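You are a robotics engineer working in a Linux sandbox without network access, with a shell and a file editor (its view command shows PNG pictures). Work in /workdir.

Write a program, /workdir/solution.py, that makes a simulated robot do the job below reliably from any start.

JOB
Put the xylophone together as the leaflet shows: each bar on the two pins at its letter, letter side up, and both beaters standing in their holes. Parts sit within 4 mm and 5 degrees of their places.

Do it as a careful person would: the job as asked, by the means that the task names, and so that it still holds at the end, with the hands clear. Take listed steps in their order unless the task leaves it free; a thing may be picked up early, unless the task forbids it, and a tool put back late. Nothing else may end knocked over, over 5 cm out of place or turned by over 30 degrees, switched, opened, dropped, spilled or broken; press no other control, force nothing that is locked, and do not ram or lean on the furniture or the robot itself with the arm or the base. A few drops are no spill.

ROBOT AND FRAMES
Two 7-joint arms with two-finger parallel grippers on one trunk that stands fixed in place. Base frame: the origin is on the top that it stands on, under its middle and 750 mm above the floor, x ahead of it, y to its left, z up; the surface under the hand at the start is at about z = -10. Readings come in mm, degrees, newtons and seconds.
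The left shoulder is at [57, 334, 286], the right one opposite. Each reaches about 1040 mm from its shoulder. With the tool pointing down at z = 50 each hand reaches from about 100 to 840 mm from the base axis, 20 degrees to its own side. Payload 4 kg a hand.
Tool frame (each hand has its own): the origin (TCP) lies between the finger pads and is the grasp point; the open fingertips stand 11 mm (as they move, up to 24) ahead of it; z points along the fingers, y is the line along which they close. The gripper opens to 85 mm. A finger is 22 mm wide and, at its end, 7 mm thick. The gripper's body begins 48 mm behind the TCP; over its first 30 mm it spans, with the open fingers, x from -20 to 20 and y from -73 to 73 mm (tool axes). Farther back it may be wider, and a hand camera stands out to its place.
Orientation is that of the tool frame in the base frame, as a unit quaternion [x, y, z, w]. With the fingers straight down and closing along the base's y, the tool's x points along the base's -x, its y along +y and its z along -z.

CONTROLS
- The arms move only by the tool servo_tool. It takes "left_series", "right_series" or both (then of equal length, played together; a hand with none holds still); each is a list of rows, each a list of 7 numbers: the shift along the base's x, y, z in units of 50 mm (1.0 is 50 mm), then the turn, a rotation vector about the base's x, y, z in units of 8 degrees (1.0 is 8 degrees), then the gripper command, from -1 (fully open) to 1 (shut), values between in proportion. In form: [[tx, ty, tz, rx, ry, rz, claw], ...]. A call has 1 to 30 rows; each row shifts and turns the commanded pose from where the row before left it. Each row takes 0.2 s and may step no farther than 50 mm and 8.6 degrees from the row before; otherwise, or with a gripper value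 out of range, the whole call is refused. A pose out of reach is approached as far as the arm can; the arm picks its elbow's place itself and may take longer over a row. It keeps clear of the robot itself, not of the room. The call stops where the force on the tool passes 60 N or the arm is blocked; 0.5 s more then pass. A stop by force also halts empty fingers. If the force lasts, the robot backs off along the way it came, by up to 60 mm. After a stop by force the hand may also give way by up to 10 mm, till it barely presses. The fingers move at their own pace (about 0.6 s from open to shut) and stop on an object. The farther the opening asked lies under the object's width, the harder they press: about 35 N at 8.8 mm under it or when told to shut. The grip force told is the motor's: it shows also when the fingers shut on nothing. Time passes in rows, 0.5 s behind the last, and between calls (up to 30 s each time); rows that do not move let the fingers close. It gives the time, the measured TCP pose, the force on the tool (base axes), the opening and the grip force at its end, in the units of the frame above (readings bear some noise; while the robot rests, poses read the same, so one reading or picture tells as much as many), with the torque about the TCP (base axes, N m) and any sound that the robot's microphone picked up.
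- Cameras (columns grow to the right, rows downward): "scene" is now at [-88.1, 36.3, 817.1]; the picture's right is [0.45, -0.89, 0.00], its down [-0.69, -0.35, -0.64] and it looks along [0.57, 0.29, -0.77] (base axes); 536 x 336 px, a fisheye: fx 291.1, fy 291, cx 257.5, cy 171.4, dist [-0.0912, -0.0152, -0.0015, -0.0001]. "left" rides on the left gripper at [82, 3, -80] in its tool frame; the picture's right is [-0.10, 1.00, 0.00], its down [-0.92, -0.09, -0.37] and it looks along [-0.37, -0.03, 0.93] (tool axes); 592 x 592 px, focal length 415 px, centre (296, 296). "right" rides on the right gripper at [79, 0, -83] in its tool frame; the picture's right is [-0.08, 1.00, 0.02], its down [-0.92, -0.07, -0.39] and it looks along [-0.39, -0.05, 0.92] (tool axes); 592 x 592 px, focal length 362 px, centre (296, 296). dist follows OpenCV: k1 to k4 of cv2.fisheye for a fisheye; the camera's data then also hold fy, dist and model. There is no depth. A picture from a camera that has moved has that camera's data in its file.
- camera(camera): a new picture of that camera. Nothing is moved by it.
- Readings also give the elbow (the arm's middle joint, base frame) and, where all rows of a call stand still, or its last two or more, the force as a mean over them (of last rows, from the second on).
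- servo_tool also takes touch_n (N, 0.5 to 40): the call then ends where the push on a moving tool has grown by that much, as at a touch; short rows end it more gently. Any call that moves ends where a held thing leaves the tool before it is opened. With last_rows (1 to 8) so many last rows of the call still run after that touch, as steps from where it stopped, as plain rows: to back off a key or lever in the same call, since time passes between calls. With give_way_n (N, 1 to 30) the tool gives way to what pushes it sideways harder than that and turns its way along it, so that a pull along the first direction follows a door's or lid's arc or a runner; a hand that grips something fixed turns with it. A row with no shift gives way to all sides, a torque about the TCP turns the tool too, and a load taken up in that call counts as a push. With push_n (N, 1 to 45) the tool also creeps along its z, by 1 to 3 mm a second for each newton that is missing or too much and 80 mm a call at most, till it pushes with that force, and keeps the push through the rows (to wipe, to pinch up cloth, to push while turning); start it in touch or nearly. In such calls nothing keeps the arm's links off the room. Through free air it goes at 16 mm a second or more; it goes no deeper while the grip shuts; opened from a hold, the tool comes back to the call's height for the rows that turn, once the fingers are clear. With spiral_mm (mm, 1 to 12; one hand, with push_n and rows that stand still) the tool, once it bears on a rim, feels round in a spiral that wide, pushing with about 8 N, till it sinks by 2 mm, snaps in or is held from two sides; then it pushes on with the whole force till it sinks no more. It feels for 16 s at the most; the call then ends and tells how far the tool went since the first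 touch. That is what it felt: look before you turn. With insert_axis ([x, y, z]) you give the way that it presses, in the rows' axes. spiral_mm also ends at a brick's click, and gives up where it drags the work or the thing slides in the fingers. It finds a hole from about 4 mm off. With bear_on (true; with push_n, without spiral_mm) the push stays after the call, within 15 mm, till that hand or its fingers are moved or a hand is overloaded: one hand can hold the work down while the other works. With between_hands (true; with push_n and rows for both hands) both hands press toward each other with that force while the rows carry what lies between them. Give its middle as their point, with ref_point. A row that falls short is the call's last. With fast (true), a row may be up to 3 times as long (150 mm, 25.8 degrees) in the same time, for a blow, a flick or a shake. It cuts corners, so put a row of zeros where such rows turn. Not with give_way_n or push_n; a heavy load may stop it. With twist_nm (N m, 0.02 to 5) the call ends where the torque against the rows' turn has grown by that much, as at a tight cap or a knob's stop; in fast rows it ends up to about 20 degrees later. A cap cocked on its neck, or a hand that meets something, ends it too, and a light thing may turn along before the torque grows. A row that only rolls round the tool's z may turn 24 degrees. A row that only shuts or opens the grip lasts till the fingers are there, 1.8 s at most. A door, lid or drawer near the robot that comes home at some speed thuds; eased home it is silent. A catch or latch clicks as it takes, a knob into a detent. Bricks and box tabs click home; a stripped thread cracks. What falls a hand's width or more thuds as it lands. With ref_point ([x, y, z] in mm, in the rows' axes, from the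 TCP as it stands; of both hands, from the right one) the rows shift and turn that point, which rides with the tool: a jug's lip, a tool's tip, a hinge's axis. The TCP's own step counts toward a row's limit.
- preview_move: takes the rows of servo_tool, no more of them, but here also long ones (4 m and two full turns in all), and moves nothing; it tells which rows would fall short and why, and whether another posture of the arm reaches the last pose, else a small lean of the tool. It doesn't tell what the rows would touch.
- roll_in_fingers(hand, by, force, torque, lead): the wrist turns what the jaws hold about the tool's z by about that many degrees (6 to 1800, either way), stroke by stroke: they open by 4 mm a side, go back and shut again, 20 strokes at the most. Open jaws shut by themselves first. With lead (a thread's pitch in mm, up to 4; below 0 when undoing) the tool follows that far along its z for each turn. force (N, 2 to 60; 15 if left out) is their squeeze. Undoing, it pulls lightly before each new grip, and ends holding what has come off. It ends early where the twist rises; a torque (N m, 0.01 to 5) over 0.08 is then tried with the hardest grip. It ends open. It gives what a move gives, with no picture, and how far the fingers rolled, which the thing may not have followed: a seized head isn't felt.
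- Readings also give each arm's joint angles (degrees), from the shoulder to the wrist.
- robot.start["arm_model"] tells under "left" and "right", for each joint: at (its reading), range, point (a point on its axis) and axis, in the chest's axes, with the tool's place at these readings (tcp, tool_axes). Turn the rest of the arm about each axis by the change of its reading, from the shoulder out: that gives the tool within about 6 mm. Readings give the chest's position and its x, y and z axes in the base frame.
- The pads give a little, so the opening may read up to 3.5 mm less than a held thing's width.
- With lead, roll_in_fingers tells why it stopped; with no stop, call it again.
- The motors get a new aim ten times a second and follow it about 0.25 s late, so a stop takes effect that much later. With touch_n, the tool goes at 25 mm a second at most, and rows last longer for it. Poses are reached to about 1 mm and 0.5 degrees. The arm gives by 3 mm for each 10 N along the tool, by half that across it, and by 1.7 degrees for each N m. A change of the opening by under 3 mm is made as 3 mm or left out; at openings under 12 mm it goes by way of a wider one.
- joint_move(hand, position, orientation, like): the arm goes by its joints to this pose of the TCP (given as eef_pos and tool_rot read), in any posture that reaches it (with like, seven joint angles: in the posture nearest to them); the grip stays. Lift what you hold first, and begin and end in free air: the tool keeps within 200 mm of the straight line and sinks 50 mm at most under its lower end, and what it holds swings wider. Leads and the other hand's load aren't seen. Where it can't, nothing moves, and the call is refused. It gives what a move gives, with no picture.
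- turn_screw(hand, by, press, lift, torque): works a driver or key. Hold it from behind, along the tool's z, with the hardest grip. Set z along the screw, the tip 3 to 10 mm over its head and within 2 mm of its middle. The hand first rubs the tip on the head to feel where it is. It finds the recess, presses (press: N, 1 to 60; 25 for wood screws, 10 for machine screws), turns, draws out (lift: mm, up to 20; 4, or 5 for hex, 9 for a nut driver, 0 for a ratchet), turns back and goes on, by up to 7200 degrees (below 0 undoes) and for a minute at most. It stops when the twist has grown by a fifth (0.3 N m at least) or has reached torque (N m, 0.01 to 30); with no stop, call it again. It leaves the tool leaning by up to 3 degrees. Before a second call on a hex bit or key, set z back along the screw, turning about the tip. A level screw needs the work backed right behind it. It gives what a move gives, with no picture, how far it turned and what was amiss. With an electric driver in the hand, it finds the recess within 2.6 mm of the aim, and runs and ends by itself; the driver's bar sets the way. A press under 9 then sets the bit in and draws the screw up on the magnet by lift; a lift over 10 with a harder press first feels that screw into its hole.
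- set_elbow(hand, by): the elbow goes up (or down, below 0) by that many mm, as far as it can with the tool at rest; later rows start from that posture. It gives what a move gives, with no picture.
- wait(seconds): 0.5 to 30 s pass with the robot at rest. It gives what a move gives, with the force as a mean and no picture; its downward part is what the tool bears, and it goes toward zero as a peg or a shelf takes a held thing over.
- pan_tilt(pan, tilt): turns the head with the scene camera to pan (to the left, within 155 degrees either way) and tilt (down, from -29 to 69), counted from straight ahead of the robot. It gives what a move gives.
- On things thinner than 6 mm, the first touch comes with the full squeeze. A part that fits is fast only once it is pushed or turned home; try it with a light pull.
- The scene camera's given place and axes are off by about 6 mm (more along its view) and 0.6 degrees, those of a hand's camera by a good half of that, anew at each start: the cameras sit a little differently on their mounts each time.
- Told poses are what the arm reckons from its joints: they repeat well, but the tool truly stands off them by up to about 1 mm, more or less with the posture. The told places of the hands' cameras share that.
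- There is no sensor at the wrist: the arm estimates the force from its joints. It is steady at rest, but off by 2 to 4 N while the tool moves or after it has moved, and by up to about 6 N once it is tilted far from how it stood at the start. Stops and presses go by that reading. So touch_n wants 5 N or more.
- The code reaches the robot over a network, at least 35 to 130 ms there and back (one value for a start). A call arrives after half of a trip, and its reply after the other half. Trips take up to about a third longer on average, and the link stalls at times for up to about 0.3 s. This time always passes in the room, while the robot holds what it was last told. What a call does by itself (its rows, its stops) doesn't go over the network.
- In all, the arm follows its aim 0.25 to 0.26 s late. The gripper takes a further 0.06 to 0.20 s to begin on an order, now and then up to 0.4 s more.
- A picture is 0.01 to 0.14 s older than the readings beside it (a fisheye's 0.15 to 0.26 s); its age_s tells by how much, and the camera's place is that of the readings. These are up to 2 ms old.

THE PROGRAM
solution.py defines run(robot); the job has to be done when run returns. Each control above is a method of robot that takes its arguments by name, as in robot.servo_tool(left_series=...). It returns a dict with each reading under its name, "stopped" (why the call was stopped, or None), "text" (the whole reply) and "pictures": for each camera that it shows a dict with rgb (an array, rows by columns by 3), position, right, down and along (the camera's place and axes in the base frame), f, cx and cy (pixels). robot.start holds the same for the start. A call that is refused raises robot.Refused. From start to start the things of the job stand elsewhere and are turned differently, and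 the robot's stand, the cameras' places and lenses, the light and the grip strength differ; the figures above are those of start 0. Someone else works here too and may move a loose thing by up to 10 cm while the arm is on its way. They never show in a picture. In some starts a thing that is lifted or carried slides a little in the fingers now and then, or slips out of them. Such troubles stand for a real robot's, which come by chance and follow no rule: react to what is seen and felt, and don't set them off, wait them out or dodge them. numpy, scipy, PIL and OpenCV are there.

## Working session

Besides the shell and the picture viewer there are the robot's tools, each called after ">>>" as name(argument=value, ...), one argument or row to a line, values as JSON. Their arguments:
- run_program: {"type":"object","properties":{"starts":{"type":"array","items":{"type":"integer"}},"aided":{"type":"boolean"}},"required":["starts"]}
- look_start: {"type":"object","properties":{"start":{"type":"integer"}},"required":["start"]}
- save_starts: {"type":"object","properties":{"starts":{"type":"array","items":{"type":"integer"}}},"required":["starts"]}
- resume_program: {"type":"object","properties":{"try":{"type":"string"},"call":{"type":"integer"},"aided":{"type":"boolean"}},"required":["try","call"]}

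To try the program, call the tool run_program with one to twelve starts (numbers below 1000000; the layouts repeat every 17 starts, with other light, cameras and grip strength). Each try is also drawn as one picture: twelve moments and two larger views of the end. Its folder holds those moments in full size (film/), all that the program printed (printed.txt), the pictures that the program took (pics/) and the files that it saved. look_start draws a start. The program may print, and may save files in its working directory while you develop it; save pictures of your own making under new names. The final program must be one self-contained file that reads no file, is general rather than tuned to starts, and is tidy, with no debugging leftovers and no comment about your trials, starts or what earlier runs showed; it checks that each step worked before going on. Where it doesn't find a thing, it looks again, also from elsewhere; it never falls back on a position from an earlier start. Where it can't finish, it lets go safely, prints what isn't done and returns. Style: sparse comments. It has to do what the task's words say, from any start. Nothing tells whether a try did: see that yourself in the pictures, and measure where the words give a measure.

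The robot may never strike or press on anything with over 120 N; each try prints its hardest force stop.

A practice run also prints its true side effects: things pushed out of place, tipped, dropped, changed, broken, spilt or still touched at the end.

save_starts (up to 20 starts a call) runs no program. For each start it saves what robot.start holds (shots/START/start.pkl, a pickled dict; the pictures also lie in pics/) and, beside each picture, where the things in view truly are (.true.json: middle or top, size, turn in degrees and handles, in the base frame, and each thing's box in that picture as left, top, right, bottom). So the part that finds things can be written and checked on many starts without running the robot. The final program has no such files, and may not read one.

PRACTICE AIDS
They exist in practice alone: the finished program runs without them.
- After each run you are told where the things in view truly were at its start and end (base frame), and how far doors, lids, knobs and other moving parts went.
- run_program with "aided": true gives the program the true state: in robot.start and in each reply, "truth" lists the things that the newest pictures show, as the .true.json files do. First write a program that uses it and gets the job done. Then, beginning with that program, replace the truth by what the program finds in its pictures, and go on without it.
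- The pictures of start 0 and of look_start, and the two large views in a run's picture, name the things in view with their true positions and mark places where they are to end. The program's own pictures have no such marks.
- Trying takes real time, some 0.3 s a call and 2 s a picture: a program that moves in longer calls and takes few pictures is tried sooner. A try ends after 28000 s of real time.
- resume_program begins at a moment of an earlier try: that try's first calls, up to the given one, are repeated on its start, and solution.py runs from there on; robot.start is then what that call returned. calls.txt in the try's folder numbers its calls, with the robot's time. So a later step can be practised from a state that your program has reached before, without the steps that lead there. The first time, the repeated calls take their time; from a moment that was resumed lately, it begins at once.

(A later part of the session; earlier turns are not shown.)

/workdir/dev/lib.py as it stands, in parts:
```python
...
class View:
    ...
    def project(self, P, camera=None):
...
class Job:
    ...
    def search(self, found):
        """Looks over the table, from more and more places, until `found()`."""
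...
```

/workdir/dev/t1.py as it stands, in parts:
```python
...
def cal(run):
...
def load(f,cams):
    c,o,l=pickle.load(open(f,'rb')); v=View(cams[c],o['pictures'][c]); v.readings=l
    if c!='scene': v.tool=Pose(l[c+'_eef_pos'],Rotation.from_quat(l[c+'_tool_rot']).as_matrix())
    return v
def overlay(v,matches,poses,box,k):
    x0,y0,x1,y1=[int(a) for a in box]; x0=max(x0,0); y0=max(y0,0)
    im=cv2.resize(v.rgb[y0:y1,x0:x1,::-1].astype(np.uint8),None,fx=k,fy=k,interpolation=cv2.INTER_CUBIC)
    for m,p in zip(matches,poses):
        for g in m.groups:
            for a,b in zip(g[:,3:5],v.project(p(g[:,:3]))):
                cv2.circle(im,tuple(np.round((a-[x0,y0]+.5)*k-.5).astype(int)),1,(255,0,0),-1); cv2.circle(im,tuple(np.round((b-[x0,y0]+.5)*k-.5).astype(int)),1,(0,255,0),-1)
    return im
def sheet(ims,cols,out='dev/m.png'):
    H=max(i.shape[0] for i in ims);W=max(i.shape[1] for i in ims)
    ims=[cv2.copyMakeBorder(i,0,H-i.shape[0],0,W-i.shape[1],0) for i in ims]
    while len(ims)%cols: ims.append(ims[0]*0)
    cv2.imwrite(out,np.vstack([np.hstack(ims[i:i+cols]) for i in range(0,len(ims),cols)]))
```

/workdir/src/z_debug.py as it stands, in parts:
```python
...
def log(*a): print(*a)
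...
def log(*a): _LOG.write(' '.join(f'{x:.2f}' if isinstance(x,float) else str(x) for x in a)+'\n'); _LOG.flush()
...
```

```bash
cd /workdir && python3 - <<'EOF'
import glob,re,numpy as np
for f in sorted(glob.glob('runs/01[13]_*/log.txt')):
    for l in open(f):
        if l.startswith('  [v'): v=l[3:7]
        m=re.search(r'held fit (?:\[.*?\] )?\[(.*?)\]',l)
        if m:
            x=np.array(m.group(1).split(),float)
            if (np.abs(x)>[2.5,2.5,2.5,1,1,1]).any(): print(f[5:16],v,l.strip()[-60:])
EOF
python3 - <<'EOF'
import sys; sys.path.insert(0,'dev')
from t1 import *
ims=[]
for s,ns in ((0,(90,91,95,96)),(11,(78,79,80,81)),(10,(96,97,101,130))):
    run=f'runs/013_start{s}'; F,cams,_=cal(run)
    for n in ns:
        v=load(f'{run}/v{n:03d}.pkl',cams); q=v.project(v.tool([-90,0,50])); ims.append(overlay(v,[],[],[q[0]-48,q[1]-50,q[0]+48,q[1]+34],4))
sheet(ims,4)
EOF
```

```text
011_start0/ v024  [ 0.01 -1.15 -2.76  0.01  0.08 -0.1 ] 127 64 rim bias -0.12
011_start0/ v048  [-0.06 -0.21 -2.87  0.01 -0.11 -0.31] 123 64 rim bias -0.28
013_start0/ v024 held fit [11.63  0.86 -6.91  0.    1.75 -0.07] 0 15
013_start0/ v038 held fit [ 0.19 -0.27 -4.07 -0.    0.09 -0.19] 120 64
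013_start13 v016 held fit [-2.67 -1.53  0.69 -0.01 -0.94  0.25] 84 38
013_start13 v017 held fit [ 3.71  0.83  1.44  0.01  1.04 -0.  ] 80 53
013_start13 v029 held fit [ 1.62  0.01 -2.02 -0.01  2.14  0.  ] 98 62
```

View /workdir/dev/m.png

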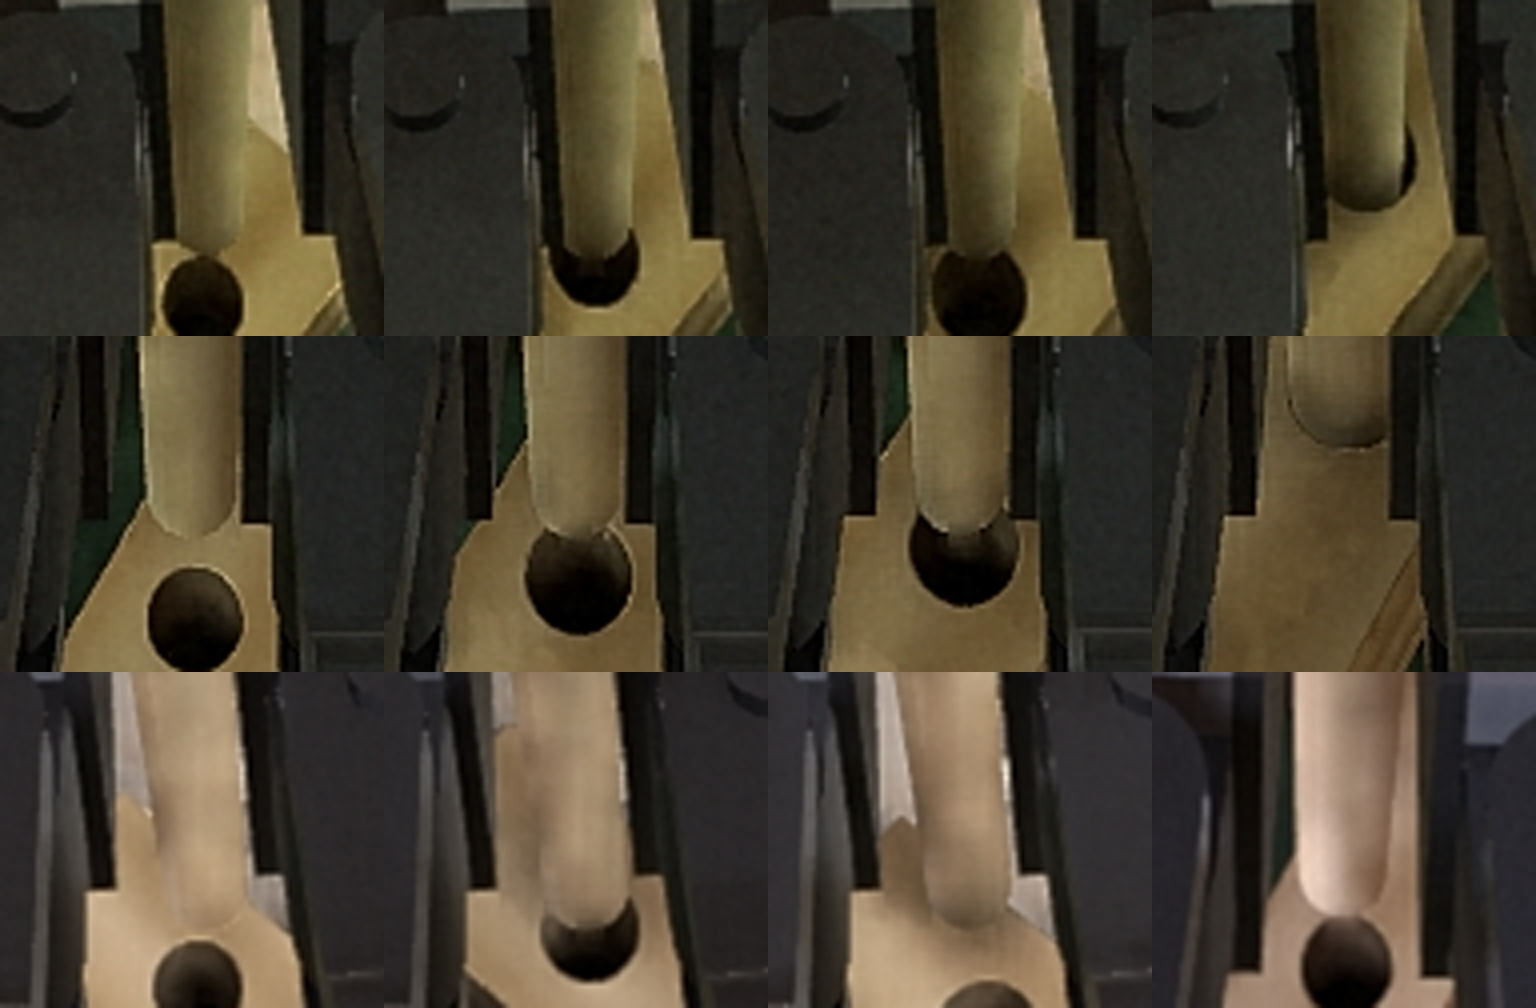

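```bash
cd /workdir && wc -l src/*.py && cat src/a_head.py src/b_view.py
```

```text
  124 src/a_head.py
  123 src/b_view.py
  148 src/c_frame.py
  138 src/d_bars.py
   81 src/e_beaters.py
  114 src/f_room.py
  176 src/g_hand.py
  149 src/h_plan.py
  381 src/i_job.py
   19 src/z_debug.py
 1453 total
"""Puts the xylophone together in the leaflet's order: the bars from C to g, then the beaters."""
import copy
import itertools
from contextlib import suppress

import cv2
import numpy as np
from scipy.optimize import differential_evolution
from scipy.spatial.transform import Rotation

# The kit at its nominal size, in mm; its actual scale is measured. The frame's x runs from C to g,
# its y from the letters to the beater block, and its z up from the table.
NOTES = "CDEFGAHcdefg"
BAR_LENGTH = 204.0 - 8.0 * np.arange(12)
HOLE_OFFSET = 0.276 * BAR_LENGTH
BAR_WIDTH, BAR_HEIGHT, HOLE_RADIUS = 25.0, 14.0, 3.5
SLOT_X, SLOT_Y = 34.0 * (np.arange(12) - 5.5), 8.5
BOARD_X, BOARD_Y, BOARD_TOP = 220.5, 118.0, 16.0
RAIL_FOOT, RAIL_CROWN, RAIL_TOP = 9.2, 8.0, 38.3
PIN_RADIUS, PIN_TOP, SEAT = 2.25, 69.0, 42.0
BLOCK_X, BLOCK_Y, BLOCK_TOP = (104.7, 215.3), (89.4, 115.6), 52.4
SOCKETS = np.array([[130.0, 102.5, BLOCK_TOP], [190.0, 102.5, BLOCK_TOP]])
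LETTERS = np.c_[SLOT_X + [-0.7, -0.3, -0.4, -0.7, -0.5, 0.1, -0.2, -0.6, 0.3, -0.5, -0.4, -0.4],
                -107.4 + np.array([0, 0, -0.2, 0.8, -0.3, -1.7, 0, -2.6, -1.1, -2.5, 0.3, 0.3]),
                np.full(12, BOARD_TOP)]
BALL_RADIUS, SHAFT_RADIUS, SHAFT_LENGTH, SOCKET_DEPTH = 12.1, 5.0, 162.0, 28.0
LEAFLET_WIDTH, LEAFLET_HEIGHT, LEAFLET_DEPTH, LEAFLET_SLOPE = 419.0, 264.0, 192.0, 0.58
TABLE_HALF, TABLE_DEPTH, RAILING_TOP = 650.0, 740.0, 220.0

SIDE = {"left": 1, "right": -1}
UPPER_ARM, FOREARM, WRIST_TO_TCP, FINGERTIP = 420.8, 314.4, 309.5, 24.0
UP = np.array([0.0, 0.0, 1.0])


class Trouble(Exception):
    """A step did not work."""


# ---------------------------------------------------------------- geometry

def unit(v):
    return v / np.maximum(np.linalg.norm(v, axis=-1, keepdims=True), 1e-9)


def wrap(angle):
    return (angle + 180) % 360 - 180


def heading(v):
    return np.degrees(np.arctan2(v[1], v[0]))


def turn(rotvec):
    return Rotation.from_rotvec(rotvec, degrees=True).as_matrix()


def turn_between(start, end):
    return Rotation.from_matrix(end @ start.T).as_rotvec(degrees=True)


def pointing(yaw, lean=0.0):
    """Fingers down with the camera on the side `yaw`; `lean` swings them toward that side."""
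    return Rotation.from_euler("ZYX", [yaw, -lean, 180], degrees=True).as_matrix()


def tilt_and_yaw(R):
    """The turn about a level axis and the yaw for which R is turn(tilt) @ pointing(yaw)."""
    tilt = unit(np.cross(R[:, 2], UP)) * np.degrees(np.arccos(np.clip(-R[2, 2], -1, 1)))
    return tilt, heading(turn(-tilt) @ R[:, 0])


def lattice(xs, ys, zs):
    return np.stack(np.meshgrid(xs, ys, zs, indexing="ij"), -1).astype(float)


def points(xs, ys, zs):
    return lattice(xs, ys, zs).reshape(-1, 3)


def circle(count):
    angle = np.linspace(0, 2 * np.pi, count, endpoint=False)
    return np.c_[np.cos(angle), np.sin(angle), np.zeros(count)]


def box_distance(P, low, high):
    beyond = np.maximum(np.array(low) - P, P - np.array(high))
    return np.linalg.norm(np.maximum(beyond, 0), axis=-1) + np.minimum(beyond.max(-1), 0)


class Pose:
    """Place, orientation and scale of a thing; calling it maps the thing's points outward."""

    def __init__(self, p, R, scale=1.0):
        self.p, self.R, self.scale = np.array(p, float), R, scale

    def __call__(self, P):
        return self.scale * np.asarray(P, float) @ self.R.T + self.p

    def __matmul__(self, other):
        return Pose(self(other.p), self.R @ other.R, self.scale * other.scale)

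    def inverse(self):
        return Pose(-self.p @ self.R / self.scale, self.R.T, 1 / self.scale)

    def shifted(self, by):
        return Pose(self.p + by, self.R, self.scale)

    def nudged(self, x):
        """Shifted by x[:3] and turned by x[3:6] in its own axes."""
        return Pose(self.p + self.R @ x[:3], self.R @ turn(x[3:6]), self.scale)


def apart(one, other, P):
    return np.linalg.norm(one(P) - other(P), axis=-1).max()


def robust_step(residuals, x, sigma, spread):
    """One Gauss-Newton step with a Cauchy loss and a prior of zero, give or take `sigma`."""
    r = residuals(x)
    J = np.stack([(residuals(x + 1e-4 * e) - r) / 1e-4 for e in np.eye(len(x))], 1)
    weight, prior = 1 / (1 + (r / spread) ** 2), (2 / np.asarray(sigma, float)) ** 2
    return x - np.linalg.solve(J.T @ (J * weight[:, None]) + np.diag(prior), J.T @ (r * weight) + prior * x)


# ---------------------------------------------------------------- pictures

def sample(image, pixels, mode=cv2.INTER_LINEAR):
    flat = np.asarray(pixels, np.float32).reshape(-1, 2)
    padded = np.pad(flat, ((0, 1024 - len(flat) % 1024), (0, 0))).reshape(-1, 1024, 2)
    values = cv2.remap(image, padded, None, mode, borderMode=cv2.BORDER_REPLICATE)
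    return values.reshape((-1,) + image.shape[2:])[:len(flat)].reshape(pixels.shape[:-1] + image.shape[2:])


def ramp(value, width):
    return np.clip(value / width, -1, 1)


class Camera:
    """The measured error of a camera's mount, and the levels that tell bars and board from the table in its colours."""

    def __init__(self, name):
        self.name, self.mount, self.wood, self.green = name, np.zeros(6), None, None


class View:
    """A picture with the pose from which it was taken."""

    def __init__(self, source, data):
        self.source, self.rgb, self.dist = source, data["rgb"].astype(np.float32), data.get("dist")
        axes = Rotation.from_matrix(np.c_[data["right"], data["down"], data["along"]]).as_matrix()
        self.told = Pose(data["position"], axes)
        self.camera = self.told.nudged(source.mount)
        self.focal = np.array([data["f"], data.get("fy", data["f"])])
        self.centre = np.array([data["cx"], data["cy"]]) - 0.5
        self.smooth = cv2.GaussianBlur(self.rgb, (0, 0), 1.0)
        r, g, b = cv2.split(self.smooth + 5)
        self.light = self.rgb.mean(2)
        self.green_excess = g - r
        self.redness, self.yellowness = np.log(r / g), np.log(g / b)
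        self.warmth, self.straw = self.redness + 0.4 * self.yellowness, self.yellowness - self.redness

    def green_level(self, board):
        """The redness below which a pixel counts as green, from points of which a good part lie on the board."""
        q = self.project(board)
        return np.percentile(sample(self.redness, q[self.shows(q)]), 8) + 0.22 if self.shows(q).any() else -9

    def wooden(self, pixels):
        return sample(self.warmth, pixels) > self.source.wood

    def ground(self, z, step, count):
        """A square lattice on the level z, where the camera looks."""
        middle = self.camera.p + self.camera.R[:, 2] * (self.camera.p[2] - z)
        span = step * np.arange(-count, count + 1)
        return lattice(middle[0] + span, middle[1] + span, z)[:, :, 0]

    def project(self, P, camera=None):
        camera = camera or self.camera
        q = (P - camera.p) @ camera.R
        if self.dist is None:
            return q[..., :2] / np.maximum(q[..., 2:], 1.0) * self.focal + self.centre
        angle = np.arctan2(np.hypot(q[..., :1], q[..., 1:2]), q[..., 2:])
        bent = angle * np.polyval([*self.dist[::-1], 1], angle ** 2)
        return unit(q[..., :2]) * bent * self.focal + self.centre

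    def ray(self, pixel):
        return unit(self.camera.R @ np.r_[(pixel - self.centre) / self.focal, 1.0])

    def shows(self, pixels, margin=5):
        return ((pixels > margin) & (pixels < np.array(self.light.shape[::-1]) - 1 - margin)).all(-1)

    def read(self, image, P):
        return sample(image, self.project(P))

    def edges(self, image, pose, outline, reach):
        """Where `image` rises (or, in colour, changes) most steeply across each (point, tangent, outward) of an outline."""
        P, tangent, outward = outline
        q = self.project(pose(P))
        n = unit((self.project(pose(P + 0.1 * tangent)) - q)[:, ::-1] * [1, -1])
        n *= np.sign(((self.project(pose(P + 0.1 * outward)) - q) * n).sum(1, keepdims=True))
        offsets = np.arange(-reach - 1, reach + 1.01, 0.5)
        profile = sample(image, q[:, None] + n[:, None] * offsets[:, None], cv2.INTER_CUBIC)
        slope = profile[:, 2:] - profile[:, :-2]
        slope = np.linalg.norm(slope, axis=2) if image.ndim == 3 else slope
        before, here, after = slope[:, :-2], slope[:, 1:-1], slope[:, 2:]
        peaks = np.where((here > before) & (here >= after), here, 0)
        best = np.arange(len(q)), peaks.argmax(1)
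        fine = 0.25 * (before - after)[best] / np.minimum((before - 2 * here + after)[best], -1e-6)
        found = q + n * (offsets[best[1] + 2] + np.clip(fine, -0.5, 0.5))[:, None]
        return found, n, peaks[best] * self.shows(found) * self.shows(q)


class Match:
    """Points of a thing, in groups, with the pixels at which a view shows them and the directions in which those are sure."""

    def __init__(self, view):
        self.view, self.groups = view, []

    def add(self, model, pixels, normals, good):
        self.groups.append(np.c_[model, pixels, normals][good])

    def errors(self, group, pose, camera=None):
        return ((self.view.project(pose(group[:, :3]), camera) - group[:, 3:5]) * group[:, 5:]).sum(1)

    def residuals(self, pose, camera=None):
        return self.errors(np.vstack(self.groups), pose, camera)

    def support(self, pose):
        return [int((np.abs(self.errors(group, pose)) < 1.3).sum()) for group in self.groups]


def segment(start, end, outward, count):
    start, end = np.array(start, float), np.array(end, float)
    return np.stack([np.linspace(start, end, count), np.tile(unit(end - start), (count, 1)),
                     np.tile(outward, (count, 1))])


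def search_on_table(score, model, table, bounds):
    """The upright pose within bounds (x, y, yaw, scale) at which the model's points score best."""
    def cost(x):
        R = turn(np.outer(x[2], UP)) * x[3][:, None, None]
        return -score(model @ R.transpose(0, 2, 1) + np.c_[x[0], x[1], np.full(x.shape[1], table)][:, None])

    best = differential_evolution(cost, bounds, popsize=40, maxiter=70, tol=1e-3, seed=0, polish=False,
                                  vectorized=True, updating="deferred")
    return -best.fun, Pose([*best.x[:2], table], turn(best.x[2] * UP), best.x[3])
```

```bash
cd /workdir && cat src/c_frame.py src/d_bars.py
```

```text
# ---------------------------------------------------------------- frame and leaflet

def rail_point(k, side, z):
    return np.array([SLOT_X[0] + 34.0 * k, SLOT_Y + side * (HOLE_OFFSET[0] - 2.208 * k), z])


def spot_frame(view, table, scales):
    """Rough pose of the frame from its pattern of green, and how well that matches (up to 1)."""
    slots = np.linspace(0, 11, 16)
    green = np.vstack([points(np.linspace(-212, 212, 20), [-92, SLOT_Y], BOARD_TOP),
                       points(np.linspace(-212, 85, 16), [92, 110], BOARD_TOP),
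                       points(SLOT_X + 17, -111, BOARD_TOP), points([-213, 213], [-105, -80, 0, 15], BOARD_TOP)])
    other = np.vstack([[rail_point(k, side, 30) for k in slots for side in (1, -1)],
                       points(np.linspace(115, 205, 8), 102, 45),
                       points(np.linspace(-212, 212, 16), [-130, 130], 8),
                       points([-233, 233], np.linspace(-110, 110, 9), 8)])
    level = view.green_level(points(np.arange(120, 460, 12), np.arange(-360, 360, 12), table))

    def score(P):
        q = view.project(P)
        seen = ramp(level - sample(view.redness, q), 0.1) * view.shows(q)
        return (seen[:, :len(green)].mean(1) - seen[:, len(green):].mean(1)) / 2

    return max((search_on_table(score, np.vstack([green, other]), table,
                                [(130, 480), (-330, 330), (yaw - 50, yaw + 50), scales]) for yaw in (-90, 90)),
               key=lambda found: found[0])


def spot_leaflet(view, frame):
    """Pose of the middle of the leaflet's lower edge: its paper is less warm than what lies around."""
    along, rise = np.linspace(-0.46, 0.46, 12), np.linspace(0.06, 0.94, 9)

    def border(gap):
        flat = np.vstack([points(along, [-1.4 * gap, 1 + 1.4 * gap], 0), points([-0.5 - gap, 0.5 + gap], rise, 0)])
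        return flat[:, [0, 1, 1]] * [LEAFLET_WIDTH, LEAFLET_HEIGHT * LEAFLET_SLOPE, LEAFLET_HEIGHT]

    def score(P):
        warmth = view.read(view.redness + view.yellowness, P).reshape(len(P), 4, -1)
        paper = np.median(warmth[:, :2], axis=(1, 2), keepdims=True)
        warm = ramp(warmth - paper - 0.1, 0.1)
        return (warm[:, 2:] - warm[:, :2]).mean((1, 2)) / 2

    x, y, table = frame.p
    return search_on_table(score, np.vstack([border(gap) for gap in (-0.05, -0.012, 0.015, 0.05)]), table,
                           [(x + 60, x + 400), (y - 240, y + 240), (-125, -55), (0.85, 1.15)])


def frame_outline(eye, filled):
    """The frame's edges against its green board, as seen from `eye` in the frame's own axes."""
    parts = []
    for side in (1, -1):
        if eye[1] * side < BOARD_Y:
            parts.append(segment([-212, side * BOARD_Y, BOARD_TOP], [212, side * BOARD_Y, BOARD_TOP], [0, -side, 0], 16))
        if eye[0] * side < BOARD_X:
            parts.append(segment([side * BOARD_X, -110, BOARD_TOP], [side * BOARD_X, 85, BOARD_TOP], [-side, 0, 0], 12))
        for flank in (1, -1):
            beside = (eye[1] - rail_point((eye[0] - SLOT_X[0]) / 34, side, 0)[1]) * flank
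            if not -25 < beside < 15:
                half, z = (RAIL_FOOT, BOARD_TOP) if beside > 0 else (RAIL_CROWN, RAIL_TOP)
                out = np.array([0, flank, 0])
                parts.append(segment(rail_point(-0.3, side, z) + half * out, rail_point(11.3, side, z) + half * out, out, 80))
        for k in set(range(12)) - set(filled):
            sight = rail_point(k, side, RAIL_TOP) - eye
            lowest = RAIL_TOP - 9 * sight[2] / max(abs(sight[1]), 1)
            across = unit(np.cross(UP, sight))
            for out in (across, -across) if lowest < 58 else ():
                parts.append(segment(rail_point(k, side, lowest) + PIN_RADIUS * out,
                                     rail_point(k, side, 63) + PIN_RADIUS * out, out, 5))
    z = BOARD_TOP if eye[0] < BLOCK_X[0] else BLOCK_TOP
    parts.append(segment([BLOCK_X[0], 94, z], [BLOCK_X[0], 112, z], [-1, 0, 0], 8))
    z = BOARD_TOP if eye[1] < BLOCK_Y[0] else BLOCK_TOP
    parts.append(segment([110, BLOCK_Y[0], z], [200, BLOCK_Y[0], z], [0, -1, 0], 20))
    return np.concatenate(parts, 1)


def find_mark(view, pose, at, dark):
    """Pixel of the middle of the dark hole or light letter near a point of a level face, or None."""
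    steps = np.linspace(-14, 14, 81)
    patch = at + lattice(steps, steps, 0)[:, :, 0]
    q = view.project(pose(patch))
    if not view.shows(q, 0).all():
        return None
    image = sample(view.light, q, cv2.INTER_CUBIC) * (-1 if dark else 1)
    ground, peak = np.median(image[:, 20:-20]), np.percentile(image[15:-15, 20:-20], 97)
    above = image - ground - (0.5 if dark else 0.3) * (peak - ground)
    _, labels, stats, _ = cv2.connectedComponentsWithStats((above > 0).astype(np.uint8))
    inside = (stats[:, :2] > 0).all(1) & (stats[:, :2] + stats[:, 2:4] < 81).all(1) & (stats[:, 4] > 15)
    blob = inside[labels]
    if peak - ground < 25 or blob.sum() < (570 if dark else 200):
        return None
    return view.project(pose(np.average(patch[blob], 0, None if dark else above[blob])))


def board_green(view, frame):
    return view.green_level(frame(points(np.arange(-210, 211, 10), np.arange(-110, 111, 10), BOARD_TOP)))


class FrameMatch(Match):
    """Edges, letters and sockets of the frame found in a view near where they are expected."""

    def __init__(self, view, frame, reach, filled=()):
        super().__init__(view)
        outline = frame_outline(frame.inverse()(view.camera.p), filled)
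        found, n, strength = view.edges(view.green_excess, frame, outline, reach)
        outer, inner = sample(view.redness, np.stack([found + 3 * n, found - 2.5 * n]))
        self.add(outline[0], found, n, (strength > 2.5) & (outer < view.source.green) & (inner > view.source.green))
        for at in np.vstack([LETTERS, SOCKETS]):
            pixel = find_mark(view, frame, at, dark=at[2] > BOARD_TOP)
            if pixel is not None:
                self.add([at, at], [pixel, pixel], 2.5 * np.eye(2), [True, True])


def slid(frame, x):
    return frame.nudged(np.r_[x[:3], 0, 0, x[3]])


def calibrate(views, frame):
    """Fits the frame's pose and scale together with the mounts of both hand cameras."""
    def unpack(x):
        fitted = slid(frame, x)
        fitted.scale += x[4] / 100
        mounts = dict(zip(SIDE, x[5:17].reshape(2, 6)))
        return fitted, mounts, [v.told.nudged(mounts[v.source.name] + own) for v, own in zip(views, x[17:].reshape(-1, 6))]

    def residuals(x):
        fitted, _, cameras = unpack(x)
        return np.concatenate([match.residuals(fitted, camera) for match, camera in zip(matches, cameras)])

    sigma = [30, 30, 30, 10, 10] + ([3] * 3 + [0.4] * 3) * 2 + ([0.25] * 3 + [0.03] * 3) * len(views)
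    x, fitted = np.zeros(len(sigma)), frame
    for reach in (24, 20, 16, 12, 9, 6, 4, 3, 2, 2):
        matches = [FrameMatch(view, fitted, reach) for view in views]
        x = robust_step(residuals, x, sigma, reach / 3)
        fitted, mounts, cameras = unpack(x)
        for view, camera in zip(views, cameras):
            view.camera = camera
    return fitted, mounts, min(sum(match.support(fitted)) for match in matches)


def refit_frame(view, frame, filled, doubt):
    """The frame as one view shows it, up to about `doubt` mm from `frame`, and the fit's support."""
    x = np.zeros(4)
    for reach in np.ceil(np.geomspace(3 * doubt, 2, 7)):
        match = FrameMatch(view, slid(frame, x), reach, filled)
        x = robust_step(lambda y: match.residuals(slid(frame, y)), x, [doubt, doubt, 0.6, doubt / 5], reach / 3)
    return slid(frame, x), sum(match.support(slid(frame, x)))


# ---------------------------------------------------------------- bars
# A bar's own axes: origin in the middle of its upper face, x along it, z out of that face.

def holes_of(k):
    return points([-HOLE_OFFSET[k], HOLE_OFFSET[k]], 0, -BAR_HEIGHT)


def table_warmth(view, frame):
    P = frame(points(np.r_[-480:-240:12, 240:480:12], np.arange(-150, 150, 12), 0))
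    q = view.project(P)
    q = q[view.shows(q)]
    light = sample(view.light, q)
    return np.median(sample(view.warmth, q[light >= np.median(light)]))


def find_holes(view, z, scale):
    """Points on the level z where a small dark disc lies in bar-coloured wood."""
    step = 0.5 if view.camera.p[2] - z < 260 else 0.9
    plane = view.ground(z, step, 450)
    q = view.project(plane)
    red = sample(view.rgb[..., 0], q, cv2.INTER_CUBIC) + 8
    soft = cv2.GaussianBlur(red, (0, 0), 1.2 / step)
    radius = int(round(7 * scale / step))
    ring = cv2.circle(np.zeros((2 * radius + 1,) * 2, np.uint8), (radius, radius), radius, 1)
    depth = 1 - soft / cv2.erode(soft, ring)
    wooden = cv2.erode((view.wooden(q) & view.shows(q, 1)).astype(np.uint8), ring, borderValue=0)
    holes = []
    for i, j in np.argwhere((depth > 0.2) & (wooden > 0) & (depth == cv2.dilate(depth, np.ones_like(ring)))):
        box = np.s_[i - radius:i + radius + 1, j - radius:j + radius + 1]
        around = np.median(red[box][ring > 0])
        near = np.linalg.norm(plane[box] - plane[i, j], axis=2) < 6.5 * scale
        weight = np.clip((around - red[box]) / (around - soft[i, j]) - 0.3, 0, 0.3) * near
        holes.append(np.average(plane[box].reshape(-1, 3), 0, weight.ravel()))
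    return holes


def bar_likeness(view, bar, k):
    """Share of the face that has the bars' colour, and share of the surroundings that has not."""
    half = BAR_LENGTH[k] / 2
    face = points(np.linspace(3 - half, half - 3, 30), [-10, 0, 10], 0)
    plain = (face[:, 1] != 0) | ((np.abs(face[:, 0]) > 13) & (np.abs(np.abs(face[:, 0]) - HOLE_OFFSET[k]) > 6))
    q = view.project(bar(face[plain]))
    seen = view.shows(q)
    if seen.mean() < 0.7:
        return 0.0, 0.0
    around = np.vstack([points(np.linspace(-half, half, 10), [-16, 16], 0), points([-half - 4, half + 4], [-8, -4, 0, 4, 8], 0)])
    outside = view.wooden(view.project(bar(around))) & view.wooden(view.project(bar(around - BAR_HEIGHT * UP)))
    return view.wooden(q[seen]).mean(), 1 - outside.mean()


def shows_letter(view, bar):
    patch = view.read(view.light, bar(points(np.linspace(-14, 14, 40), np.linspace(-9, 9, 26), 0)))
    return np.percentile(patch, 97) > 1.25 * np.median(patch) + 5


def find_bars(view, z, scale):
    """The bars that lie level with their upper face at z, by note; the spacing of the holes tells it."""
    holes, pairs = find_holes(view, z, scale), []
    for (i, a), (j, b) in itertools.combinations(enumerate(holes), 2):
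        misfit = np.abs(np.linalg.norm(b - a) / scale - 2 * HOLE_OFFSET)
        k = int(misfit.argmin())
        if misfit[k] < 1.7:
            bar = Pose((a + b) / 2, turn(heading(b - a) * UP), scale)
            face, around = bar_likeness(view, bar, k)
            if face > 0.85 and around > 0.5:
                pairs.append((face + around, {i, j}, k, bar))
                bar.dbg = (np.linalg.norm(b - a) / scale - 2 * HOLE_OFFSET[k], face, around)  #D
    bars, used = {}, set()
    for _, ends, k, bar in sorted(pairs, key=lambda pair: -pair[0]):
        if not ends & used and k not in bars:
            bars[k] = bar
            used |= ends
    return bars


def bar_outline(k, eye):
    """Edges of a bar against its surroundings as seen from `eye` in its own axes, and its holes' rims."""
    half = np.array([BAR_LENGTH[k], BAR_WIDTH, BAR_HEIGHT]) / 2
    middle, axes, edges = -half[2] * UP, np.eye(3), []
    for (i, j), a, b in itertools.product(((1, 2), (0, 2)), (1, -1), (1, -1)):
        facing = [sign * (eye - middle)[axis] > half[axis] for axis, sign in ((i, a), (j, b))]
        if facing[0] != facing[1]:
            corner, run = middle + a * half * axes[i] + b * half * axes[j], (half - 2.5) * axes[1 - i]
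            edges.append(segment(corner - run, corner + run, a * axes[i] + b * axes[j], 60 if i else 10))
    rim = circle(32)
    rims = [np.stack([rim * HOLE_RADIUS + [x, 0, 0], np.cross(UP, rim), rim]) for x in (HOLE_OFFSET[k], -HOLE_OFFSET[k])]
    return np.concatenate(edges, 1), np.concatenate(rims, 1)


class BarMatch(Match):
    """Edges and hole rims of a bar found in a view near where they are expected."""

    def __init__(self, view, bar, k, reach):
        super().__init__(view)
        border, rims = bar_outline(k, bar.inverse()(view.camera.p))
        red, green = view.smooth[..., 0], view.smooth[..., 1]
        found, n, strength = view.edges(green * np.exp(view.source.wood - 0.2) - red, bar, border, reach)
        inner, outer = sample(view.warmth, np.stack([found - 3 * n, found + 3 * n]))
        self.add(border[0], found, n, (strength > 1.5) & (inner > np.maximum(view.source.wood, outer + 0.1)))
        found, n, strength = view.edges(red, bar, rims, reach)
        inner, outer = sample(red, np.stack([found - 2.5 * n, found + 2.5 * n]))
        self.add(rims[0], found, n, (strength > 2) & (inner < 0.75 * outer))


def fit_held_bar(view, expected, k):
    """The bar between the jaws, where it may have slid or swung; None if it isn't seen."""
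    hole = np.array([HOLE_OFFSET[k], 0, 0])
    along = np.linspace(-35, 55, 14)
    model = np.vstack([hole + 2 * circle(8), hole + 5.5 * circle(8), 2 * circle(8) - hole, 6 * circle(8) - hole,
                       points(along, [-11, 11], 0), points(along, [-14.5, 14.5], 0)])
    slips = points(np.arange(-30, 30.1, 1.5), np.arange(-10, 6.1, 2), np.arange(-30, 30.1, 2))
    P = model @ turn(slips[:, 2:] * [0, 1, 0]).transpose(0, 2, 1) + (slips[:, [0, 0, 1]] * [1, 0, 1])[:, None]
    q = view.project(expected(P))
    red = sample(view.smooth[..., 0], q[:, :32]).reshape(-1, 2, 2, 8) + 8
    holes = ramp(1 - red[:, :, 0] / red[:, :, 1], 0.35) * view.shows(q[:, :32], 0).reshape(-1, 2, 2, 8).all(2)
    wooden = ramp(sample(view.warmth, q[:, 32:]) - view.source.wood - 0.1, 0.15).reshape(-1, 2, 28).mean(2)
    score = holes.mean(2) @ [1, 0.5] + (wooden[:, 0] - wooden[:, 1]) / 2 - np.abs(slips) @ [0.002, 0.004, 0.003]
    slip = slips[score.argmax()]
    x = np.array([slip[0], 0, slip[1], 0, slip[2], 0])
    for reach in (10, 8, 6, 4, 3, 3):
        match = BarMatch(view, expected.nudged(x), k, reach)
        x = robust_step(lambda y: match.residuals(expected.nudged(y)), x, [20, 2, 10, 0.3, 20, 2], reach / 3)
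    border, rims = match.support(expected.nudged(x))
    log("   held fit", x, border, rims)  #D
    return expected.nudged(x) if border >= 30 and rims >= 14 else None


def is_seated(view, slot, k):
    x = np.zeros(6)
    for reach in (7, 5, 3, 2):
        match = BarMatch(view, slot.nudged(x), k, reach)
        x = robust_step(lambda y: match.residuals(slot.nudged(y)), x, [1.5, 1.5, 1, 0.1, 0.5, 1.5], reach / 3)
    bar = slot.nudged(x)
    log("   seated", x, match.support(bar), bar_likeness(view, bar, k)[0], shows_letter(view, bar))  #D
    return (sum(match.support(bar)) >= 40 and apart(bar, slot, holes_of(k)) < 4.5
            and bar_likeness(view, bar, k)[0] > 0.8 and shows_letter(view, bar))
```

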